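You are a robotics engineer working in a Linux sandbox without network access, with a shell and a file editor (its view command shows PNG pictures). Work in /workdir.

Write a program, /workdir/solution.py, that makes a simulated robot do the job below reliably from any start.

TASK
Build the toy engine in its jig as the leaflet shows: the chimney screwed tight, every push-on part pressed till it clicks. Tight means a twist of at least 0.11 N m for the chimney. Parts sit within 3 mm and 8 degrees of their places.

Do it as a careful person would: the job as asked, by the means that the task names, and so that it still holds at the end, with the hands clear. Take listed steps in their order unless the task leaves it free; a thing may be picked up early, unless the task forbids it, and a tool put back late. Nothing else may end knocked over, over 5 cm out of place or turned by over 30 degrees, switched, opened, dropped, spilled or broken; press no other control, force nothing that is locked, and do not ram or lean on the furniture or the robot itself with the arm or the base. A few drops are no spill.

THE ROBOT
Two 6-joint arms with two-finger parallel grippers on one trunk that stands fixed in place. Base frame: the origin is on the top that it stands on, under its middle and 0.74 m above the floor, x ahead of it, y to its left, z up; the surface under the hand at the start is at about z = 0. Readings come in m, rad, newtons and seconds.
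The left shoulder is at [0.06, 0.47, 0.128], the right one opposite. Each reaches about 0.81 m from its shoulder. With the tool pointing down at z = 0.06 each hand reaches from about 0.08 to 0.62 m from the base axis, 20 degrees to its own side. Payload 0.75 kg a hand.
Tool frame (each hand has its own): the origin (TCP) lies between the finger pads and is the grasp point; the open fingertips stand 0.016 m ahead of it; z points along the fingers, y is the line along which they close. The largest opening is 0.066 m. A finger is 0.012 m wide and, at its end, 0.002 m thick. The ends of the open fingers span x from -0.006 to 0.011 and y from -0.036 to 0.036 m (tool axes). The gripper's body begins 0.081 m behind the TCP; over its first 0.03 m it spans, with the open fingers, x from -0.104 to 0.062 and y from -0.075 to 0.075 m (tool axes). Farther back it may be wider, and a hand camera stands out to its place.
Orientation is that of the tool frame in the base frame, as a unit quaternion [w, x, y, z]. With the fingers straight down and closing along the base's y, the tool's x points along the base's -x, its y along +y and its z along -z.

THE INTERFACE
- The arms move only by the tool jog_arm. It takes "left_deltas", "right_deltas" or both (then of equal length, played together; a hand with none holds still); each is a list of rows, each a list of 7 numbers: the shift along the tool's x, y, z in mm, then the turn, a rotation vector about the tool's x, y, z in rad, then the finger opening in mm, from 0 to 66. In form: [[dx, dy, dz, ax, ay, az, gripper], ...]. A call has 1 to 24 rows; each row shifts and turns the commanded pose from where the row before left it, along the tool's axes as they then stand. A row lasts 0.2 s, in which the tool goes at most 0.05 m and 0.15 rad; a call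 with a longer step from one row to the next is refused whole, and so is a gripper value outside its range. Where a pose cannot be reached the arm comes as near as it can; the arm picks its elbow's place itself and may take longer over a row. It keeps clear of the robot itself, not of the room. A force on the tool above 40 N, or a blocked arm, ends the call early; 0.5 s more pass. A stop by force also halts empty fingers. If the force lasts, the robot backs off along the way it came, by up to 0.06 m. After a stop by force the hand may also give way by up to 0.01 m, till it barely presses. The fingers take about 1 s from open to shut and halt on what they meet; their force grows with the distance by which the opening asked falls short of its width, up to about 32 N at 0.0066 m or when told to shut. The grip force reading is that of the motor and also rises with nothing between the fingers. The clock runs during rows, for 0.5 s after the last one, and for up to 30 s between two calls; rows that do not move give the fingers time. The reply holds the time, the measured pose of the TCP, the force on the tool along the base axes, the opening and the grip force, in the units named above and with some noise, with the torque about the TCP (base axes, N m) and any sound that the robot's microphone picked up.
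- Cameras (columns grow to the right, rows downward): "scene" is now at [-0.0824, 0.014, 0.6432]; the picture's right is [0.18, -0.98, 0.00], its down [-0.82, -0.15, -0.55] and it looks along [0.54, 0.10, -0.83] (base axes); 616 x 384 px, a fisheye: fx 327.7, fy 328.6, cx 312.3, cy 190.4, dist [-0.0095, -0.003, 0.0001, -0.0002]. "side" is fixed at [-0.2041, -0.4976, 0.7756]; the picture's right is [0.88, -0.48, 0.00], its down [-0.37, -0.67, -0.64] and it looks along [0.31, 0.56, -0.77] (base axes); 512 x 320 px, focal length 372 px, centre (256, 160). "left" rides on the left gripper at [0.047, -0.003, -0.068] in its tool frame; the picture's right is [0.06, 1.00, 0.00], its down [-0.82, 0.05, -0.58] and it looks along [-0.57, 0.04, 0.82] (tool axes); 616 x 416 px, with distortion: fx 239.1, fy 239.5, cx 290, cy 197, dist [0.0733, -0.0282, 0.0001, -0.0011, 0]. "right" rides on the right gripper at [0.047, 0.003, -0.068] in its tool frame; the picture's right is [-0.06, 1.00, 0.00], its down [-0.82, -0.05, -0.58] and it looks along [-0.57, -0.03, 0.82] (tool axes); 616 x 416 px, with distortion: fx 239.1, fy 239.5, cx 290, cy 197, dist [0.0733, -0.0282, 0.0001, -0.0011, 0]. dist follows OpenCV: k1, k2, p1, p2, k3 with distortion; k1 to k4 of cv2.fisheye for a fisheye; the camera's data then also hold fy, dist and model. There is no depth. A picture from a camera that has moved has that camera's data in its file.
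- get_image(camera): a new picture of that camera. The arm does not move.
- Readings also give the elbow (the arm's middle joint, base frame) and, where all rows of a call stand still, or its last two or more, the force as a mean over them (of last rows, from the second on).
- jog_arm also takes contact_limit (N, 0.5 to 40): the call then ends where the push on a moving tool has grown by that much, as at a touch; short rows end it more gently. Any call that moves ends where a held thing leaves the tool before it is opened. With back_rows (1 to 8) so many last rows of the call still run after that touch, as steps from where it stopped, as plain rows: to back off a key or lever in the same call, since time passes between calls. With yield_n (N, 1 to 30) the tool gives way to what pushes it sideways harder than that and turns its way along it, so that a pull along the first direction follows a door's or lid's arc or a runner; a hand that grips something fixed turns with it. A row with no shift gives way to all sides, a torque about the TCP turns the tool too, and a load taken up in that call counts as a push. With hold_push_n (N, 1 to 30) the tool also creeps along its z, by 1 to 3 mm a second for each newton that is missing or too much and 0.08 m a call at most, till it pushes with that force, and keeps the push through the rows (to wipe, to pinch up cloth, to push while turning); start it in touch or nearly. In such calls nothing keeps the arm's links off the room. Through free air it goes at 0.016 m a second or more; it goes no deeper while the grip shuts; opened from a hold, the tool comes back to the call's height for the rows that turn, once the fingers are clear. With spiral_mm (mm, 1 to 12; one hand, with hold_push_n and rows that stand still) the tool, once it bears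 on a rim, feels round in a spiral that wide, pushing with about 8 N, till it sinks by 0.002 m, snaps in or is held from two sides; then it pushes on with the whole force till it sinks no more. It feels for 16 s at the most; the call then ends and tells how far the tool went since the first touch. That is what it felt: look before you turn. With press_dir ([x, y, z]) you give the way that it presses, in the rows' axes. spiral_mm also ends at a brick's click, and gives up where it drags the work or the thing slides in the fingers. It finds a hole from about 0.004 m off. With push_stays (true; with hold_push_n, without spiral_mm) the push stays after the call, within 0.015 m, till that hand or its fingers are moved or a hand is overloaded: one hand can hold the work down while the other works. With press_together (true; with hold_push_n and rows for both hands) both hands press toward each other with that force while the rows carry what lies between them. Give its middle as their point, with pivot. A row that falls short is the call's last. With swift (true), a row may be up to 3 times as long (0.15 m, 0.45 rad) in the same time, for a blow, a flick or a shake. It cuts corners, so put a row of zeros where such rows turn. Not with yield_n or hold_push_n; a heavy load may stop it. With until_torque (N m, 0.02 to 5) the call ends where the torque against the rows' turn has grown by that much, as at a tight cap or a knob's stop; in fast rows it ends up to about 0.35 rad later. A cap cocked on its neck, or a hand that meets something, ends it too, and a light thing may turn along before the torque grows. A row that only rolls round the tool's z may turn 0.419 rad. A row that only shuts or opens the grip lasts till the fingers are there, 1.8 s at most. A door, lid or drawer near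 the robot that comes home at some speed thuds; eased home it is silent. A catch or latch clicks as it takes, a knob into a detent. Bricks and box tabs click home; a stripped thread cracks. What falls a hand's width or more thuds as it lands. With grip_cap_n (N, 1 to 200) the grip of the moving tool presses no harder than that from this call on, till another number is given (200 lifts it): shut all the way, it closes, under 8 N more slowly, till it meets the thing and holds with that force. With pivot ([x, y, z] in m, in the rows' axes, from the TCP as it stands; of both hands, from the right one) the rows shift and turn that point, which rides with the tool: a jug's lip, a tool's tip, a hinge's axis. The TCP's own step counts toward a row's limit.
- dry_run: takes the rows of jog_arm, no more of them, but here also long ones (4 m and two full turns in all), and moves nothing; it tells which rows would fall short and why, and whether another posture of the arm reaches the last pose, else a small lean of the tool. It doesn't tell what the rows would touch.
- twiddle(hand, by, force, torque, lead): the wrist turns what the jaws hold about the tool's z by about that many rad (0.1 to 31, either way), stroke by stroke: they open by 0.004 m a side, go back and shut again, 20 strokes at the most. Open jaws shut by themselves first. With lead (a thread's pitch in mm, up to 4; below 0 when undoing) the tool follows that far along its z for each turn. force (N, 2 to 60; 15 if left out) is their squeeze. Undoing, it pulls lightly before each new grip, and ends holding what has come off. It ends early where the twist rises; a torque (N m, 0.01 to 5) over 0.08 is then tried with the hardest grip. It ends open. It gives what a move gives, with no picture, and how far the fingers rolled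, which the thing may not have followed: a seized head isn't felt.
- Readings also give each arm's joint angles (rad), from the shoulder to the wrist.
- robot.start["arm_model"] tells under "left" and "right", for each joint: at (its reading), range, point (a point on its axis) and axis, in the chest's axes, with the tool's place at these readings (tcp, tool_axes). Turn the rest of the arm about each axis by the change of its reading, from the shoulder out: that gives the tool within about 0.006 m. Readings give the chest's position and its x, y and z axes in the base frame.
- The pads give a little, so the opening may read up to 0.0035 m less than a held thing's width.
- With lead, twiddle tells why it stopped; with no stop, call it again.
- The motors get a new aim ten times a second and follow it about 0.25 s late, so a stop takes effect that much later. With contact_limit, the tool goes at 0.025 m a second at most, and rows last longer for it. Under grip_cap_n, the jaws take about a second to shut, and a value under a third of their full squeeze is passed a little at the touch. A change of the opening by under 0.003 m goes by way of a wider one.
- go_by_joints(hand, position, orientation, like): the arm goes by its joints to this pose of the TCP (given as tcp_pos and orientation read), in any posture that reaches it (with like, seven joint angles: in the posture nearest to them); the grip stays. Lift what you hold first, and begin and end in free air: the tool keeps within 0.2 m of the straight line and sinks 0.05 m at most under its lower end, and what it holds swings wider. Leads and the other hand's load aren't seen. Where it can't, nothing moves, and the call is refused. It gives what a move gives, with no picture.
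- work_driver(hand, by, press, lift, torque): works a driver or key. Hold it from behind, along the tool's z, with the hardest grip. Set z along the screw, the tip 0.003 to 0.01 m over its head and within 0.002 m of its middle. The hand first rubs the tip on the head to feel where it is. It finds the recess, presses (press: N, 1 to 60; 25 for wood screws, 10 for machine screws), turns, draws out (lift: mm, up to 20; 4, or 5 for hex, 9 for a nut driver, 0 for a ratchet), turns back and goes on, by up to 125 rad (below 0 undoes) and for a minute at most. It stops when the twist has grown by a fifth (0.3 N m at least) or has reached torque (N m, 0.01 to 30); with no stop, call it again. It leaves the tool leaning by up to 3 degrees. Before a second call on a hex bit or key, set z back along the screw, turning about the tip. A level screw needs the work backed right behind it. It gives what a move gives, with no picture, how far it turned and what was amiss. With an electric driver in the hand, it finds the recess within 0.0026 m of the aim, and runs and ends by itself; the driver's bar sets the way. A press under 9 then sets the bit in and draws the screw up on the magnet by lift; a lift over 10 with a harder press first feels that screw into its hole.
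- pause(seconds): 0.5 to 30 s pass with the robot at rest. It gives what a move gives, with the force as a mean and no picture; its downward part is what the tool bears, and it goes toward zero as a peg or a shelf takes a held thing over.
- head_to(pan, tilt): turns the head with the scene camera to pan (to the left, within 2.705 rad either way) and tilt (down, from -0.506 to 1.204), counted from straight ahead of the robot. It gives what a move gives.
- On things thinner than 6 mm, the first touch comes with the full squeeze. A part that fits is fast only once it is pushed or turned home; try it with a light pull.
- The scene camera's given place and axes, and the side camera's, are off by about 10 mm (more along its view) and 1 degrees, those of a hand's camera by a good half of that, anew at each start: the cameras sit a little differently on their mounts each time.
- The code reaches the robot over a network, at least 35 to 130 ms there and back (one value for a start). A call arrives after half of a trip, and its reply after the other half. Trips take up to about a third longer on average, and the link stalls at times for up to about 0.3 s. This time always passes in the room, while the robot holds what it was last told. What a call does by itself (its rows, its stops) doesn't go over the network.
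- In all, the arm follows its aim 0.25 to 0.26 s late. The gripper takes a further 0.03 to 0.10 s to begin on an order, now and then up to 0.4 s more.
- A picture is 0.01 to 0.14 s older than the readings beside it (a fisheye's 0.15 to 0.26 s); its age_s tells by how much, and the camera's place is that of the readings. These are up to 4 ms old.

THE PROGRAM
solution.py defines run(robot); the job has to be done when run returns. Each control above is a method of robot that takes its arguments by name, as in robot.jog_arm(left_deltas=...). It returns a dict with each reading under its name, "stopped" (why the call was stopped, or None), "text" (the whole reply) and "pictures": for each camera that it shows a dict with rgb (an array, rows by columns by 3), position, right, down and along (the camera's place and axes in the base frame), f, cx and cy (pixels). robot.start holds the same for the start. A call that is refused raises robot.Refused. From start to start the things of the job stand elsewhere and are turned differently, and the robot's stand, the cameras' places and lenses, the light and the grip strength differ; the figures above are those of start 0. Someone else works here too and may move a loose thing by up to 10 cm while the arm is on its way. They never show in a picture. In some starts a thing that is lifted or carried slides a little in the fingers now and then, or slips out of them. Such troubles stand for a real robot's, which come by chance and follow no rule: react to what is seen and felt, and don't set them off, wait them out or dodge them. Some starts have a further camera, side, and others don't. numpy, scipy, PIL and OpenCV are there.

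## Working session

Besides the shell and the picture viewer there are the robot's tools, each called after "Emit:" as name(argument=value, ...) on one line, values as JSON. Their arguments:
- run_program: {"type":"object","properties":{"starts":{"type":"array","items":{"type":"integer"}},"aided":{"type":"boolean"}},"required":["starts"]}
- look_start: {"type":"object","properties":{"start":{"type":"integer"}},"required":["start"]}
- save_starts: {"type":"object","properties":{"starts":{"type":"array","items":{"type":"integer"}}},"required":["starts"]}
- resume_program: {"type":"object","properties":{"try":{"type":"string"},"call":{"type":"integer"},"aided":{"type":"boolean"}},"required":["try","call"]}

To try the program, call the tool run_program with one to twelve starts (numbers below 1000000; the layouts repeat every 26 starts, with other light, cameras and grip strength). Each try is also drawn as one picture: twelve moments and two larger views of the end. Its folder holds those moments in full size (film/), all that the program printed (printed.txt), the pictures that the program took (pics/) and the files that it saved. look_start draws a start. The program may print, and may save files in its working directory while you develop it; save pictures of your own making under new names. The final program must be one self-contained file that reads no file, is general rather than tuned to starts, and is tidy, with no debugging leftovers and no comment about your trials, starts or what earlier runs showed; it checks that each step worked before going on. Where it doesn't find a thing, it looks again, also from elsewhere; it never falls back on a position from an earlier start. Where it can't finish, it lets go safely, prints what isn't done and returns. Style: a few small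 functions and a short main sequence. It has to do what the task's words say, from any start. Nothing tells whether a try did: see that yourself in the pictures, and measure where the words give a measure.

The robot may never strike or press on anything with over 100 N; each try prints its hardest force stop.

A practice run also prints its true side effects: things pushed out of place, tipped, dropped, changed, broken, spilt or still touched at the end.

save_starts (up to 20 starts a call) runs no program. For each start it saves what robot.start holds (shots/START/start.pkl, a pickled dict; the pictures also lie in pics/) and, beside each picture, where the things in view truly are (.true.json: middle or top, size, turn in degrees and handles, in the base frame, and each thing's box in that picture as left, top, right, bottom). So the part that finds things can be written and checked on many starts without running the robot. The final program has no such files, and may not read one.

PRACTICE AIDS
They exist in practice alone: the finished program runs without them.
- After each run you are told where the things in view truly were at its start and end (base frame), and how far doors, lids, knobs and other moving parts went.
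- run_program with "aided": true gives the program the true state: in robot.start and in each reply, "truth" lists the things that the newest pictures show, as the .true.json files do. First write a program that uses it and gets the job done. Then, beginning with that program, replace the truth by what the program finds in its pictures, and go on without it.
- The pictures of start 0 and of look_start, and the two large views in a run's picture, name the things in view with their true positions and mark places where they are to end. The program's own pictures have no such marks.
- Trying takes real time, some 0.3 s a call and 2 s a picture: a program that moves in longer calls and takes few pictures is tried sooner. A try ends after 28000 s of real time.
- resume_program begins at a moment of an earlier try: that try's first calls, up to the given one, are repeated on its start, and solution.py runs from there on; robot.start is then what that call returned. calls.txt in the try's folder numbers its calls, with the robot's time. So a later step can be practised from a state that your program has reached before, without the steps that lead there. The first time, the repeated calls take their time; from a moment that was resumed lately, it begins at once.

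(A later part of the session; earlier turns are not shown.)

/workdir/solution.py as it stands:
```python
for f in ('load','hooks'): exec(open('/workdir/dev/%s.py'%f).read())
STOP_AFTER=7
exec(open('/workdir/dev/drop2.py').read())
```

```bash
cd /workdir && cat src/c_vision.py && cat src/e_calibration.py
```

```text
# ---------------------------------------------------------------- fitting shapes to pictures

EDGE_NOISE = 1.5  # pixels
SCREENS = [SHAPES[name] for name in ('finger', 'other finger', 'leaflet')]  # these hide what lies behind them
SHOWS = 0.22  # the share of its edges that a picture has to show of a thing


def tint(rgb):
    """Two shares of hue that shading hardly changes, and a little of the brightness."""
    r, g, b = np.moveaxis(np.asarray(rgb, np.float32), -1, 0)
    total = r + g + b + 30
    return np.stack([(r - g) / total, ((r + g) / 2 - b) / total, 0.1 * np.log(np.maximum(total, 10))], -1)


def likeness(tints, colour):
    """How much each tint looks like the colour, be it shaded or blurred into the table's: from 0 to 1."""
    seen, expected = (tints - tint(TABLE)) * (1, 1, 1.5), (tint(colour) - tint(TABLE)) * (1, 1, 1.5)
    size = norm(expected)
    if size == 0:
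        return np.exp(-0.5 * norm(seen / (0.025, 0.035, 0.07)) ** 2)
    share = np.clip(seen @ expected / size ** 2, np.clip(0.85 - 0.65 * size, 0.45, 1), 1.4)[..., None]
    slack = (0.02 + 0.12 * share * size + 0.02 * (max(colour) < 60)) * (1, 1, {STEEL: 3.5, GREY: 1.6}.get(colour, 1.2))
    darkness = np.clip(-seen[..., 2] / 0.04 - 2.6, 0, 1) * (norm(seen[..., :2]) < 0.2)
    return np.maximum(np.exp(-0.5 * norm((seen - share * expected) / slack) ** 2), darkness * (max(colour) < 60))


def balanced(rgb):
    """The picture with its brightness and colour cast set so that the table has its usual colour."""
    few = rgb[::4, ::4]
    for _ in range(2):
        table = norm((tint(few) - tint(TABLE))[..., :2]) < 0.055
        if table.mean() > 0.02:
            gain = (TABLE / np.percentile(few[table], 60, axis=0)).astype(np.float32)
            rgb, few = rgb * gain, few * gain
    return rgb


def sample(image, pixels):
    pixels = pixels.astype(np.float32)
    return cv2.remap(image, pixels[..., 0], pixels[..., 1], cv2.INTER_LINEAR, borderMode=cv2.BORDER_REPLICATE)


class View:
    """A picture with its lens. Points are given in the camera's frame."""

    def __init__(self, picture):
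        self.rgb = balanced(picture['rgb'].astype(np.float32))
        self.size = np.array(self.rgb.shape[1::-1])
        self.focal = np.float32([picture['f'], picture.get('fy', picture['f'])])
        self.centre, self.dist = np.float32([picture['cx'], picture['cy']]), np.float32(picture.get('dist', np.zeros(5)))
        self.fisheye = picture.get('model') == 'fisheye'
        self.given = framed(*(picture[key] for key in ('position', 'right', 'down', 'along')))
        self.pose, self.fingers, self.tints = self.given, [], tint(self.rgb)
        self.resembles = cache(lambda colour: likeness(self.tints, colour).astype(np.float32))
        self.expect([])

    def expect(self, things):
        """Takes note of the known things, given in the base frame, so that they count as background."""
        self.known, covers = seen_from(self, things), defaultdict(lambda: np.zeros(self.rgb.shape[:2], np.uint8))
        for shape, T in self.known:
            for colour, points in [(None, shape.points)] if shape in SCREENS else shape.pieces:
                points = carry(T, points)
                if (points[:, 2] > 10).any():
                    outline = cv2.convexHull(self.project(points[points[:, 2] > 10]).astype(np.int32))
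                    cv2.fillConvexPoly(covers[colour], outline, 1)
        self.hidden, self.maps = covers.pop(None, 0) > 0, {}
        self.explained = np.max([0 * self.resembles(TABLE)] + [cv2.dilate(cover, np.ones((7, 7))) * self.resembles(colour)
                                                               for colour, cover in covers.items()], 0)

    def like(self, colour):
        """How much each pixel looks like a new thing of this colour, or like background if it is the table's."""
        colour = tuple(map(int, colour))
        if colour not in self.maps:
            image = self.resembles(colour)
            image = np.maximum(image, self.explained) if colour == TABLE else image * (1 - 0.85 * self.explained)
            self.maps[colour] = np.where(self.hidden, np.float32(0.15), image)
        return self.maps[colour]

    def project(self, points):
        depth = np.maximum(points[..., 2], 1)
        x, y = points[..., 0] / depth, points[..., 1] / depth
        square, k = x * x + y * y, self.dist
        if self.fisheye:
            radius = np.sqrt(square) + 1e-9
            angle = np.arctan(radius)
            square = angle * angle
            scale = angle * (1 + square * (k[0] + square * (k[1] + square * (k[2] + square * k[3])))) / radius
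            u, v = x * scale, y * scale
        else:
            square = np.minimum(square, 3.0)
            scale = 1 + square * (k[0] + square * k[1]) + 2 * k[2] * y + 2 * k[3] * x
            u, v = x * scale + k[3] * square, y * scale + k[2] * square
        return np.stack([u * self.focal[0] + self.centre[0], v * self.focal[1] + self.centre[1]], -1)

    def shows(self, points, margin=4):
        pixels = self.project(points)
        return (points[..., 2] > 10) & ((pixels > margin) & (pixels < self.size - 1 - margin)).all(-1)


class Edges:
    """The visible edge samples of a rigid group of (shape, pose in the group) at the pose T before the camera."""

    def __init__(self, view, group, T, others=(), most=700):
        found = []
        for member, (shape, inside) in enumerate(group):
            index = shape.facing(inv(T @ inside)[:3, 3])
            found.append(np.c_[carry(inside, shape.points[index]), shape.along[index] @ inside[:3, :3].T,
                               np.full(len(index), member), index])
        found = np.vstack(found)
        found = found[view.shows(carry(T, found[:, :3]))]
        found = found[np.random.default_rng(0).permutation(len(found))[:3 * most]]
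        points = carry(T, found[:, :3])
        rays, along = unit(points), found[:, 3:6] @ T[:3, :3].T
        aside = unit(np.cross(rays, along)) * 1.5 / view.focal[0]
        things = [(shape, T @ inside) for shape, inside in group] + list(others)
        met = cast(things, unit(np.vstack([rays, rays - aside, rays + aside])))
        reach, colours, normals = (a.reshape(3, len(rays), *a.shape[1:]) for a in met)
        colours[reach > 9e3] = TABLE
        change = tint(colours[2]) - tint(colours[1])
        real = (norm(change) > 0.01) | (norm(normals[2] - normals[1]) > 0.5) | (abs(reach[2] - reach[1]) > 4)
        clear = (reach[0] > norm(points) - 0.4) & (reach[1:].min(0) > norm(points) - 5)
        keep = np.flatnonzero(real & clear & (norm(np.cross(rays, along)) > 0.2))[:most]
        self.view, self.points, self.along = view, found[keep, :3], found[keep, 3:6]
        self.member, self.index = found[keep, 6:].astype(int).T
        self.change, self.sides = change[keep], colours[1:, keep]
        self.place(T)

    def place(self, T):
        """Works out each sample's pixel, its normal there and how a small step of the group moves it."""
        points = carry(T, self.points)
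        self.pixels = self.view.project(points)
        slopes = np.stack([self.view.project(points + 0.01 * axis) - self.pixels for axis in T[:3, :3].T], -1) / 0.01
        tangent = unit(np.einsum('nij,nj->ni', slopes, self.along))
        self.normal = np.c_[-tangent[:, 1], tangent[:, 0]]
        self.flow = np.concatenate([slopes, np.cross(self.points[:, None], slopes)], -1)
        self.slope = np.einsum('ni,nij->nj', self.normal, self.flow)

    def agreement(self, before, after):
        """How well a change of colour across each edge agrees with the expected one, from 0 to 1."""
        size = norm(self.change)[:, None]
        agreed = np.einsum('nkc,nc->nk', tint(after) - tint(before), self.change) / (0.25 * size ** 2 + 1e-9)
        return np.where(size > 0.03, np.clip(agreed, 0, 1), 1)

    def match(self, width):
        """For each sample, how far along its normal the picture's edge lies (pixels), and how clear it is."""
        steps = np.arange(-np.ceil(2.5 * width) - 2, np.ceil(2.5 * width) + 2.1, 0.5)
        line = self.pixels[:, None] + steps[:, None] * self.normal[:, None]
        tangent = self.normal[:, None, ::-1] * (1, -1)
        colour = sum(sample(self.view.rgb, line + t * tangent) for t in (-1.3, 0, 1.3)) / 3
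        jump = norm(colour[:, 4:-2] - colour[:, 2:-4]) + 0.5 * norm(colour[:, 5:-1] - colour[:, 1:-5])
        contrast = jump / (colour[:, 3:-3].sum(-1) / 3 + 40) * self.agreement(colour[:, :-6], colour[:, 6:])
        left, middle, right = jump[:, :-2], jump[:, 1:-1], jump[:, 2:]
        clearness = ((middle >= left) & (middle > right)) * (contrast ** 2 / (contrast ** 2 + 0.2 ** 2))[:, 1:-1]
        best = np.arange(len(line)), (clearness * np.exp(-0.5 * (steps[4:-4] / width) ** 2)).argmax(1)
        fine = 0.25 * (right - left)[best] / np.maximum((2 * middle - left - right)[best], 1e-6)
        return steps[4:-4][best[1]] + np.clip(fine, -0.25, 0.25), clearness[best]

    def score(self, moves, blur):
        """How well the picture, blurred, shows these edges after each of many small steps of the group."""
        few = slice(0, 250)
        pixels = self.pixels[few, None] + (self.flow[few] @ moves.T).swapaxes(1, 2)
        image = cv2.GaussianBlur(self.view.tints, (0, 0), 0.7 * blur)
        aside = blur * self.normal[few, None]
        seen = sample(image, pixels + aside) - sample(image, pixels - aside)
        size = norm(self.change[few])[:, None]
        agreed = (seen @ self.change[few, :, None])[..., 0] / (size ** 2 + 1e-9).astype(np.float32)
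        return np.where(size > 0.03, np.tanh(2 * agreed), 0.4 * np.tanh(norm(seen) / 0.03)).mean(0)


def search(edges, doubt):
    """The small step of the group, within the covariance doubt, after which its edges show best."""
    random = np.random.default_rng(1)
    root = np.linalg.cholesky(doubt)
    moves = 1.3 * random.standard_normal((1500, 6))
    gain, axes = np.linalg.eigh(root.T @ edges.slope.T @ edges.slope @ root / len(edges.slope))
    for blur in (3.0, 3.0, 2.0, 1.5, 1.0):
        merit = edges.score(moves @ root.T, blur) - 0.004 * (moves ** 2).sum(1)
        best = moves[np.argsort(-merit)[:30]]
        jitter = np.minimum(0.5 * blur / np.sqrt(gain + 1e-9), 0.4) * random.standard_normal((570, 6)) @ axes.T
        moves = np.vstack([best, np.repeat(best, 19, 0) + jitter])
    return root @ best[0]


class Fit:
    """The pose of a group before the camera, from a guess with the covariance doubt in the group's frame."""

    def __init__(self, view, group, guess, doubt, others=(), wide=True):
        self.pose, self.quality, self.count, self.doubt = guess, 0.0, 0, doubt
        self.sureness, firm = np.zeros((6, 6)), np.linalg.inv(doubt)
        edges = Edges(view, group, guess, others)
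        if len(edges.points) >= 15 and wide:
            self.pose = guess @ step(search(edges, doubt))
        for widths in ((3, 2.5, 2), (1.5, 1.2, 1, 1)):
            edges = Edges(view, group, self.pose, others)
            if len(edges.points) < 15:
                return
            for width in widths:
                edges.place(self.pose)
                offset, clearness = edges.match(width)
                move, off_guess = np.zeros(6), unstep(inv(guess) @ self.pose)
                for _ in range(4):
                    miss = offset - edges.slope @ move
                    weight = clearness / (1 + (miss / (0.5 * width)) ** 2) ** 2
                    self.sureness = (edges.slope.T * weight) @ edges.slope / EDGE_NOISE ** 2
                    pull = edges.slope.T @ (weight * offset) / EDGE_NOISE ** 2
                    move = np.linalg.solve(self.sureness + firm, pull - firm @ off_guess)
                self.pose = self.pose @ step(move)
        self.edges, self.hits, self.count = edges, clearness * np.exp(-0.5 * miss ** 2), len(miss)
        self.telling = np.where(norm(edges.change) > 0.03, 1, 0.2)
        self.quality = np.average(self.hits, weights=self.telling)
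        self.doubt = np.linalg.inv(self.sureness + firm)


def seen_from(view, things):
    """Things given in the base frame, and the fingers of a hand's camera, as they lie before the camera."""
    return placed(things, inv(view.pose)) + view.fingers


def doubt_at(T, frame, mm, degrees):
    """What a small step of a frame, with these deviations, does to a thing at T that goes with it."""
    A = adjoint(inv(T) @ frame)
    return A @ spread(mm, degrees) @ A.T


class Looks:
    """How a group on the table looks from nine sides: coloured points on it and points of the table round it."""

    def __init__(self, group):
        corners = np.vstack([carry(T, shape.corners) for shape, T in group])
        self.group, self.size = group, norm(corners[:, :2]).max()
        self.breadth, self.height = np.ptp(corners[:, :2], axis=0).min(), min(corners[:, 2].max(), 40)
        cell, random, rows = max(1, self.size / 50), np.random.default_rng(0), []
        across = np.arange(-self.size - 30, self.size + 30, cell)
        grid = np.stack(np.meshgrid(across, across, [5000]), -1).reshape(-1, 3)
        for turn, tilt in [(0, 0), *[(turn, 38) for turn in range(0, 360, 45)]]:
            eye = flat(0, 0, self.height / 2, turn * DEG) @ pose(turn=(np.pi - tilt * DEG) * Y) @ flat(0, 0, -5000)
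            reach, colours, normals = cast([(shape, inv(eye) @ T) for shape, T in group], unit(grid))
            missed = reach.reshape(len(across), -1) > 9e3
            outside, nearest = distance_transform_edt(missed, cell, return_indices=True)
            points = carry(eye, unit(grid) * reach.reshape(missed.shape)[tuple(nearest)].reshape(-1, 1))
            colours[missed.ravel()] = TABLE
            usable = np.flatnonzero((~missed | (abs(outside - 5 - cell) < cell)).ravel() & (points[:, 2] < 60))
            _, kinds, counts = np.unique(colours[usable], axis=0, return_inverse=True, return_counts=True)
            steady = np.where(np.isin(colours[:, 0], STEEL + GREY), 0.2 + abs(normals @ eye[2, :3]), 1)  # steep metal mirrors the table
            worth = counts[kinds.ravel()] ** -0.5 * steady[usable]
            rows += [np.r_[points[i], colours[i], -eye[:3, 2]] for i in random.choice(usable, 64, p=worth / worth.sum())]
        self.points, colours, self.sides = np.split(np.float32(rows), 3, axis=1)
        self.palette, kinds = np.unique(colours, axis=0, return_inverse=True)
        self.kinds, self.table = kinds.ravel(), (self.palette == TABLE).all(1)

    def poses(self, view, tries):
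        """The poses of tries given as x, y, yaw, a rise toward the camera and two tilts."""
        T, middles = np.tile(np.eye(4), (len(tries), 1, 1)), tries[:, :3] * (1, 1, 0) + self.height / 2 * Z
        T[:, :3, :3] = Rotation.from_euler('ZXY', tries[:, [2, 4, 5]]).as_matrix()
        T[:, :3, 3] = middles + tries[:, 3:4] * unit(view.pose[:3, 3] - middles) - self.height / 2 * T[:, :3, 2]
        return T

    def merit(self, views, poses):
        """How well the pictures' colours agree with the group at each pose, from 0 to 1."""
        batches, merits = np.array_split(poses, len(poses) // 100 + 1), 1
        for view in views:
            images = np.stack([view.like(colour) for colour in self.palette])
            merits = merits * np.concatenate([self.agreement(view, images, batch) for batch in batches])
        return merits ** (1 / len(views))

    def agreement(self, view, images, poses):
        T = np.float32(inv(view.pose) @ poses)
        points = (T[:, :3].swapaxes(0, 1).reshape(-1, 4) @ np.insert(self.points, 3, 1, axis=1).T).reshape(3, len(T), -1)
        columns, rows = (view.project(np.moveaxis(points, 0, -1)) + 0.5).astype(np.int32).T
        seen = images[self.kinds[:, None], rows.clip(0, view.size[1] - 1), columns.clip(0, view.size[0] - 1)]
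        weight = np.exp(-12 * (self.sides @ np.einsum('nij,ni->jn', T[:, :3, :3], unit(T[:, :3, 3])) + 1))
        member = np.eye(len(self.palette), dtype=np.float32)[self.kinds].T
        totals = member @ weight + 1e-12
        shares = np.where(self.table[:, None], 1, totals / totals[~self.table].sum(0))
        return ((0.1 + 0.9 * (member @ (weight * seen)) / totals) ** shares).prod(0)

    def leaders(self, tries, merits, count):
        """The best tries at different places."""
        best = []
        while len(best) < count and merits.max() > 0:
            best.append(merits.argmax())
            merits = merits * (norm(tries[:, :2] - tries[best[-1], :2]) > 8 + 0.4 * self.size)
        return tries[best]

    def hunches(self, view, middle, radius):
        """Places within radius of middle that have the group's colours, with background round them."""
        def share(colour, mm):
            return cv2.blur(view.like(colour), (1 + 2 * int(mm * view.focal[0] / view.pose[2, 3]),) * 2)[rows, columns]

        tries = np.random.default_rng(0).uniform(-1, 1, (int(radius ** 2 / 3), 6)) * (radius, radius, np.pi, 0, 0, 0)
        tries = tries[norm(tries[:, :2]) < radius] + np.r_[middle[:2], 0, 0, 0, 0]
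        centres = carry(inv(view.pose), tries[:, :3] * (1, 1, 0) + self.height / 2 * Z)
        columns, rows = view.project(centres).astype(int).clip(0, view.size - 1).T
        near, far, amounts = self.breadth / 2, self.breadth / 2 + 25, np.bincount(self.kinds) * ~self.table
        apart = (far ** 2 * share(TABLE, far) - near ** 2 * share(TABLE, near)) / (far ** 2 - near ** 2)
        own = np.prod([(0.03 + share(colour, near)) ** amount for colour, amount in zip(self.palette, amounts / amounts.sum())], 0)
        hope = (own - 0.03) * (0.05 + apart.clip(0, 1) ** 2) * view.shows(centres)
        return self.leaders(tries[hope > 0.003], hope[hope > 0.003], 24) if hope.max() > 0.006 else tries[:0]

    def polish(self, views, tries, count, askew=False):
        """Shifts and turns the tries, and tilts them if they may lie askew, to where the colours agree best."""
        random = np.random.default_rng(0)
        for stride, keep, spun in ((0.25, 20, 240), (0.25, 14, 60), (0.2, 10, 60), (0.2, 8, 10), (0.1, 7, 10), (0.1, 6, 0), (0.04, count, 0)):
            many = 400 if askew else 80
            jitter = stride * random.standard_normal((spun + many, 1, 6)) * (self.size + 5, self.size + 5, 1.5, 40 * askew, askew, askew)
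            jitter[:spun, :, 2] += random.integers(1, 16, (spun, 1)) * np.pi / (8 if keep > 8 else 2)
            jitter[spun + many // 3:] *= 10 ** random.uniform(-1.5, 0, (many - many // 3, 1, 6))
            shift = (jitter[..., 0] + 1j * jitter[..., 1]) * np.exp(1j * tries[:, 2])
            moved = tries + jitter
            moved[..., :2] = tries[:, :2] + np.stack([shift.real, shift.imag], -1)
            tries = np.vstack([tries, *moved]).clip((-1e4, -1e4, -99, 0, -0.8, -0.8), (1e4, 1e4, 99, 70, 0.8, 0.8))
            tries = self.leaders(tries, self.merit(views, self.poses(views[0], tries)), 1 if askew else keep)
        return tries

    def judge(self, views, T, askew=False):
        """Fits the group that lies near the pose T, flat on the table unless askew; gives a score and its pose."""
        doubt, qualities = spread((2 + self.size / 40) * (1 - Z / 2), (8, 8, 7) if askew else (0.5, 0.5, 7)), []
        for view in views:
            doubt = doubt + doubt_at(T, view.pose, (0.7, 0.7, 6 if len(views) == 1 or (askew and not qualities) else 1.5), 0.2)
            fit = Fit(view, self.group, inv(view.pose) @ T, doubt, view.known)
            T, doubt = view.pose @ fit.pose, 4 * fit.doubt
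            qualities.append(fit.quality)
        if not askew:
            x, y, _ = view.pose[:3, 3] + (T - view.pose)[:3, 3] * view.pose[2, 3] / (view.pose - T)[2, 3]
            T = flat(x, y, 0, yaw_of(T))
        return np.mean(qualities) * self.merit(views, T[None])[0], T

    def find(self, views, middle, radius, heading=0.0, bias=0.08, count=4, askew=False):
        """Where the group may lie within radius of middle, as (score, pose) pairs, the best first.

        Turns near to heading are favoured by the share bias. With askew it may also lie on other things.
        """
        view, found = views[0], []
        tries = np.vstack([self.hunches(view, middle, radius) for view in views])
        for place in self.polish(views, tries, count) if len(tries) else ():
            poses = self.poses(view, place + np.outer(range(4), np.eye(6)[2]) * np.pi / 2)
            merits = self.merit(views, poses)
            rivals = [self.judge(views, T) for T in poses[merits > 0.75 * merits.max()]]
            if askew and self.support(view, poses[0]) < 12:
                score, T = self.judge(views, self.poses(view, self.polish(views, place[None], 1, askew))[0], askew)
                rivals.append((score * 0.85 * (self.support(view, T) < 6), T))
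            found += best_first((score * (1 + bias * np.cos(yaw_of(T) - heading)), T) for score, T in rivals)[:1]
        return best_first(found)

    def support(self, view, T):
        """How near the group at this pose comes to a known thing."""
        return clearance(carry(inv(view.pose) @ T, self.points[~self.table[self.kinds]]), view.known).min()


# ---------------------------------------------------------------- calibration

JOINT_ERRORS = np.array([0.7, 0.5, 0.7, 2, 2, 2.5]) * DEG


def calibrate(arms, jig, sightings):
    """Sets the arms' joint offsets and camera mounts that explain the sightings best; gives the jig's pose.

    A sighting is an arm, its read joint angles (None for its own fingers), a fitted pose and that pose's doubt.
    """
    usual = np.r_[30, 30, 1, 0.002, 0.002, 0.1, np.tile(np.r_[JOINT_ERRORS, [5] * 3, [0.6 * DEG] * 3], len(arms))]
    errors = np.zeros(len(usual))
    for round_ in range(8):
        rows, misses = [np.diag(1 / usual)], [errors / usual]
        for arm, joints, seen, doubt in sightings:
            own, slopes = 6 + 12 * arms.index(arm), np.zeros((6, len(usual)))
            T = arm.given_mount @ step(errors[own + 6:own + 12]) @ seen
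            slopes[:, own + 6:own + 12] = adjoint(inv(seen))
            if joints is not None:
                tool, by_joint = arm.chain(joints + errors[own:own + 6])
                slopes[:, :6] = -np.eye(6)
                slopes[:, own:own + 6] = adjoint(inv(T) @ pose(turn=-unstep(tool)[3:])) @ by_joint
                T = inv(jig @ step(errors[:6])) @ tool @ T
            scale = inv(np.linalg.cholesky(doubt))
            if round_ > 2:
                scale /= np.sqrt(1 + (norm(scale @ unstep(T)) / 4) ** 2)
            rows.append(scale @ slopes)
            misses.append(scale @ unstep(T))
        errors -= np.linalg.lstsq(np.vstack(rows), np.concatenate(misses), rcond=None)[0]
    for arm, own in zip(arms, errors[6:].reshape(-1, 12)):
        arm.offsets, arm.mount = own[:6], arm.given_mount @ step(own[6:])
    return jig @ step(errors[:6])


def viewpoint(arm, point, distance, yaw=0, pitch=0, roll=0):
    """A tool pose from which the hand's camera sees a point between the fingers (angles in degrees)."""
    T = (flat(0, 0, 0, (yaw - 90) * arm.outward * DEG) @ pose(turn=-pitch * DEG * Y)
         @ pose(turn=-roll * arm.outward * DEG * X) @ FINGERS_DOWN)
    T[:3, 3] = point - T[:3, :3] @ (arm.mount[:3, 3] + distance * unit(np.array([-0.42, 0, 0.9])))
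    return T


def learn_arm(bench, arm, first_guess, sightings):
    """Looks at the jig from many sides to learn where the hand and its camera truly are."""
    good = 0
    for *angles, roll in ((270, 0, 0, 0), (250, 30, 8, 0), (250, -30, 8, 0), (280, 0, 25, 0), (220, 0, -18, 0),
                          (220, 0, 0, 18), (220, 0, 0, -14), (170, 0, 0, 0)):
        if not bench.visit(arm, [viewpoint(arm, bench.jig[:3, 3], *angles, roll + more) for more in (0, 8, 16, 26)]):
            continue
        view = arm.look()
        guess, doubt = bench.jig, doubt_at(bench.jig, view.pose, 4, 2 if good < 3 else 1)
        if not good:
            for _, found in Looks(alone('jig')).find([view], bench.jig[:3, 3], 80, count=1):
                guess = found @ flat(0, 0, 0, np.pi * (found[:2, 0] @ guess[:2, 0] < 0))
            doubt = spread((8, 8, 12), (3, 3, 4))
        fit = Fit(view, alone('jig'), inv(view.pose) @ guess, doubt, view.fingers)
        say('jig', angles, fit.quality)
        if fit.quality > 0.55:
            good += 1
            sightings.append((arm, view.joints, fit.pose, 2 * fit.doubt + doubt_at(bench.jig, view.pose, 0.7, 0.15)))
            if good > 3:
                fit = Fit(view, fingers(66), inv(arm.mount), doubt_at(arm.tool, view.pose, 2, 0.3))
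                sightings += [(arm, None, fit.pose, 9 * fit.doubt + spread(0.3, 0.3))] * bool(fit.quality > 0.5)
            bench.jig = calibrate(bench.arms, first_guess, sightings)
    say('learnt', six(bench.jig), arm.offsets / DEG, six(inv(arm.given_mount) @ arm.mount))
    if good < 5:
        raise Trouble(f'the {arm.side} hand does not see the jig well enough')
```

```bash
cd /workdir && cat dev/build.py && cat dev/drop2.py && cat dev/ed.py && ls dev runs | head -150; nproc
```

```text
# build.py dev [RUN CALL] [stop=N] | final
import sys,glob,re
a=sys.argv[1:]
if a[0]=='dev':
    s="for f in ('load','hooks'): exec(open('/workdir/dev/%s.py'%f).read())\n"
    for x in a[1:]:
        if x.startswith('stop='): s+='STOP_AFTER=%s\n'%x[5:]
    for x in a[1:]:
        if x.startswith('use='): s+="exec(open('/workdir/dev/%s.py').read())\n"%x[4:]
    r=[x for x in a[1:] if '=' not in x]
    if r: s+="RESUME=(%r,%s)\n"%tuple(r)
elif a[0]=='log':
    l=open('/workdir/dev/load.py').read().split('\n')
    s="import os,pickle,time\nos.environ['OMP_NUM_THREADS']=os.environ['OPENBLAS_NUM_THREADS']='1'\n"+''.join(open(f).read() for f in sorted(glob.glob('/workdir/src/*.py')))
    s+='\n'.join(x for x in l if x.startswith(('cv2.setNum','np.set_print','def six','NAME=','def pack')))+'\n'+open('/workdir/dev/hooks.py').read()
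else:
    s=''.join(open(f).read() for f in sorted(glob.glob('/workdir/src/*.py')))
    s=re.sub(r'^ *(say|checkpoint)\(.*\n','',s,flags=re.M)
open('/workdir/solution.py','w').write(s)
# practice harness (aided): lets each part fall once, recovers it with the program's own steps, and lays it back
exec(open('/workdir/dev/drop.py').read().split('def collect')[0])
ONLY=None
def truth_of(bench,part,near):
    names={k for k,v in TRUE.items() if v==part.name}
    tr=[t for t in (PICT[0]['things'] if isinstance(PICT[0],dict) else PICT[0]) if t['name'] in names]
    return min(tr,key=lambda t:norm(np.array(t['centre'])*1000-near)) if tr else None
_search=search_for
def search_for(bench,arm,part):
    c0=CALLS[0]; _search(bench,arm,part); T=bench.loose[part]; c=centre_of(part,T); t=truth_of(bench,part,c)
    if t: say('TRUTH',part.name,'calls',CALLS[0]-c0,'err',np.array(t['centre'])*1000-c,'z',t['foot_top_z'],'tilt',t.get('tilt',0),'est',round(tilt_of(T)/DEG))
    else: say('TRUTH',part.name,'NOT IN VIEW')
_explain=explain
def explain(bench,views,part,where):
    if len(views)>1:
        RECS.append(dict(name=part.name,index=ALL.index(part),where=where,others=pack(bench.others(part)),jig=bench.jig,call=CALLS[0],truth=truth_of(bench,part,where[:3,3]),
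            views=[dict(pic=v.rec['pic'],pose=v.pose,fingers=pack(v.fingers)) for v in views])); pickle.dump(RECS,open('drops.pkl','wb'))
    return _explain(bench,views,part,where)
def exercise(bench,part):
    idle, arm = sorted(bench.arms, key=lambda arm: (arm.pivots[0] @ bench.jig[:3, 0]) * (1 if part in BODY else -1))
    bench.park(idle); bench.engine=raised(bench.jig,BED); fell=False; c0=CALLS[0]
    for troubles in range(5):
        try:
            if troubles: get_clear(bench,arm,part)
            take(bench,arm,part)
            if not fell:
                fell=True; let_fall(bench,arm,part); raise Trouble('let fall')
            T=arm.tool@arm.held; t=truth_of(bench,part,centre_of(part,T))
            say('RECOVERED',part.name,'troubles',troubles-1,'calls',CALLS[0]-c0,t and (np.array(t['centre'])*1000-centre_of(part,T),t.get('tilt',0),t['yaw']),round(tilt_of(T)/DEG),round(yaw_of(T)/DEG))
            put_aside(bench,arm,part); return
        except Trouble as e: say('TROUBLE',part.name,e)
    say('GAVEUP',part.name)
    with suppress(Trouble): get_clear(bench,arm,part)
def _run(robot):
    bench=Bench(robot); get_ready(bench); bench.engine=raised(bench.jig,BED)
    order=[ALL[i] for i in RNG.permutation(7)]+[ALL[7+i] for i in RNG.permutation(8)]
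    for part in order[::1 if SEED%2 else -1][:STOP_AFTER]:
        bench.todo.remove(part); bench.todo.insert(0,part); say('PART',part.name,'real %d cpu %d'%(time.time()-T0,time.process_time())); exercise(bench,part); dump()
def edit(p,*pairs):
    p='/workdir/'+p; s=open(p).read()
    for a,b in pairs:
        assert s.count(a)==1,(p,a[:60],s.count(a))
        s=s.replace(a,b)
    open(p,'w').write(s)
def cut(p,start,end,new):
    p='/workdir/'+p; s=open(p).read(); i=s.index(start); j=s.index(end,i) if end else len(s)
    open(p,'w').write(s[:i]+new+s[j:])
dev:
__pycache__
ba.pkl
ba.py
ba1.py
ba2.py
ba3.py
ba4.py
base0.py
build.py
cal1.py
det1.py
det2.py
det3.py
det4.py
det5.py
det6.py
det7.py
dr.py
drop.py
drop2.py
ed.py
exp.py
fing.pkl
fing.py
fr1.py
fr2.py
hooks.py
id1.py
id2.py
id3.py
id4.py
id5.py
id6.py
kin.py
kin2.py
lay.py
lib.py
load.py
maps.py
mk.py
models_p.py
plan1.py
plan2.py
plan3.py
plot.py
qual.py
s013.py
sheet.py
show.py
src_old
src_old2
src_old3
src_old4
stat.py
steps.py
stiff.py
sv.py
t1.py
t2.py
t3.py
t4.py
t5.py
t6.py
t7.py
t8.py

runs:
002_start1
004_start0
005_start0
006_start0
007_start1
007_start2
007_start3
008_start3
009_start3
010_start12
010_start15
010_start4
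010_start8
011_start5
012_start5
013_start0
014_start0
014_start12
014_start5
015_start0
015_start5
016_start0
016_start5
017_start0
018_start0
019_start0
020_start0
021_start0
022_start0
023_start0
024_start0
025_start0
026_start0
027_start0
028_start0
029_start0
030_start0
031_start1
031_start4
032_start1
033_start0
033_start1
033_start4
033_start5
034_start27
034_start28
034_start29
034_start30
034_start31
034_start32
034_start33
034_start34
034_start35
034_start36
034_start37
034_start50
035_start53
035_start55
035_start59
035_start62
035_start64
035_start76
036_start102
036_start80
036_start84
036_start87
036_start91
036_start97
037_start84
038_start1
038_start3
039_start3
040_start3
041_start2
041_start24
042_start10
042_start11
042_start14
042_start6
042_start7
042_start9
2
```

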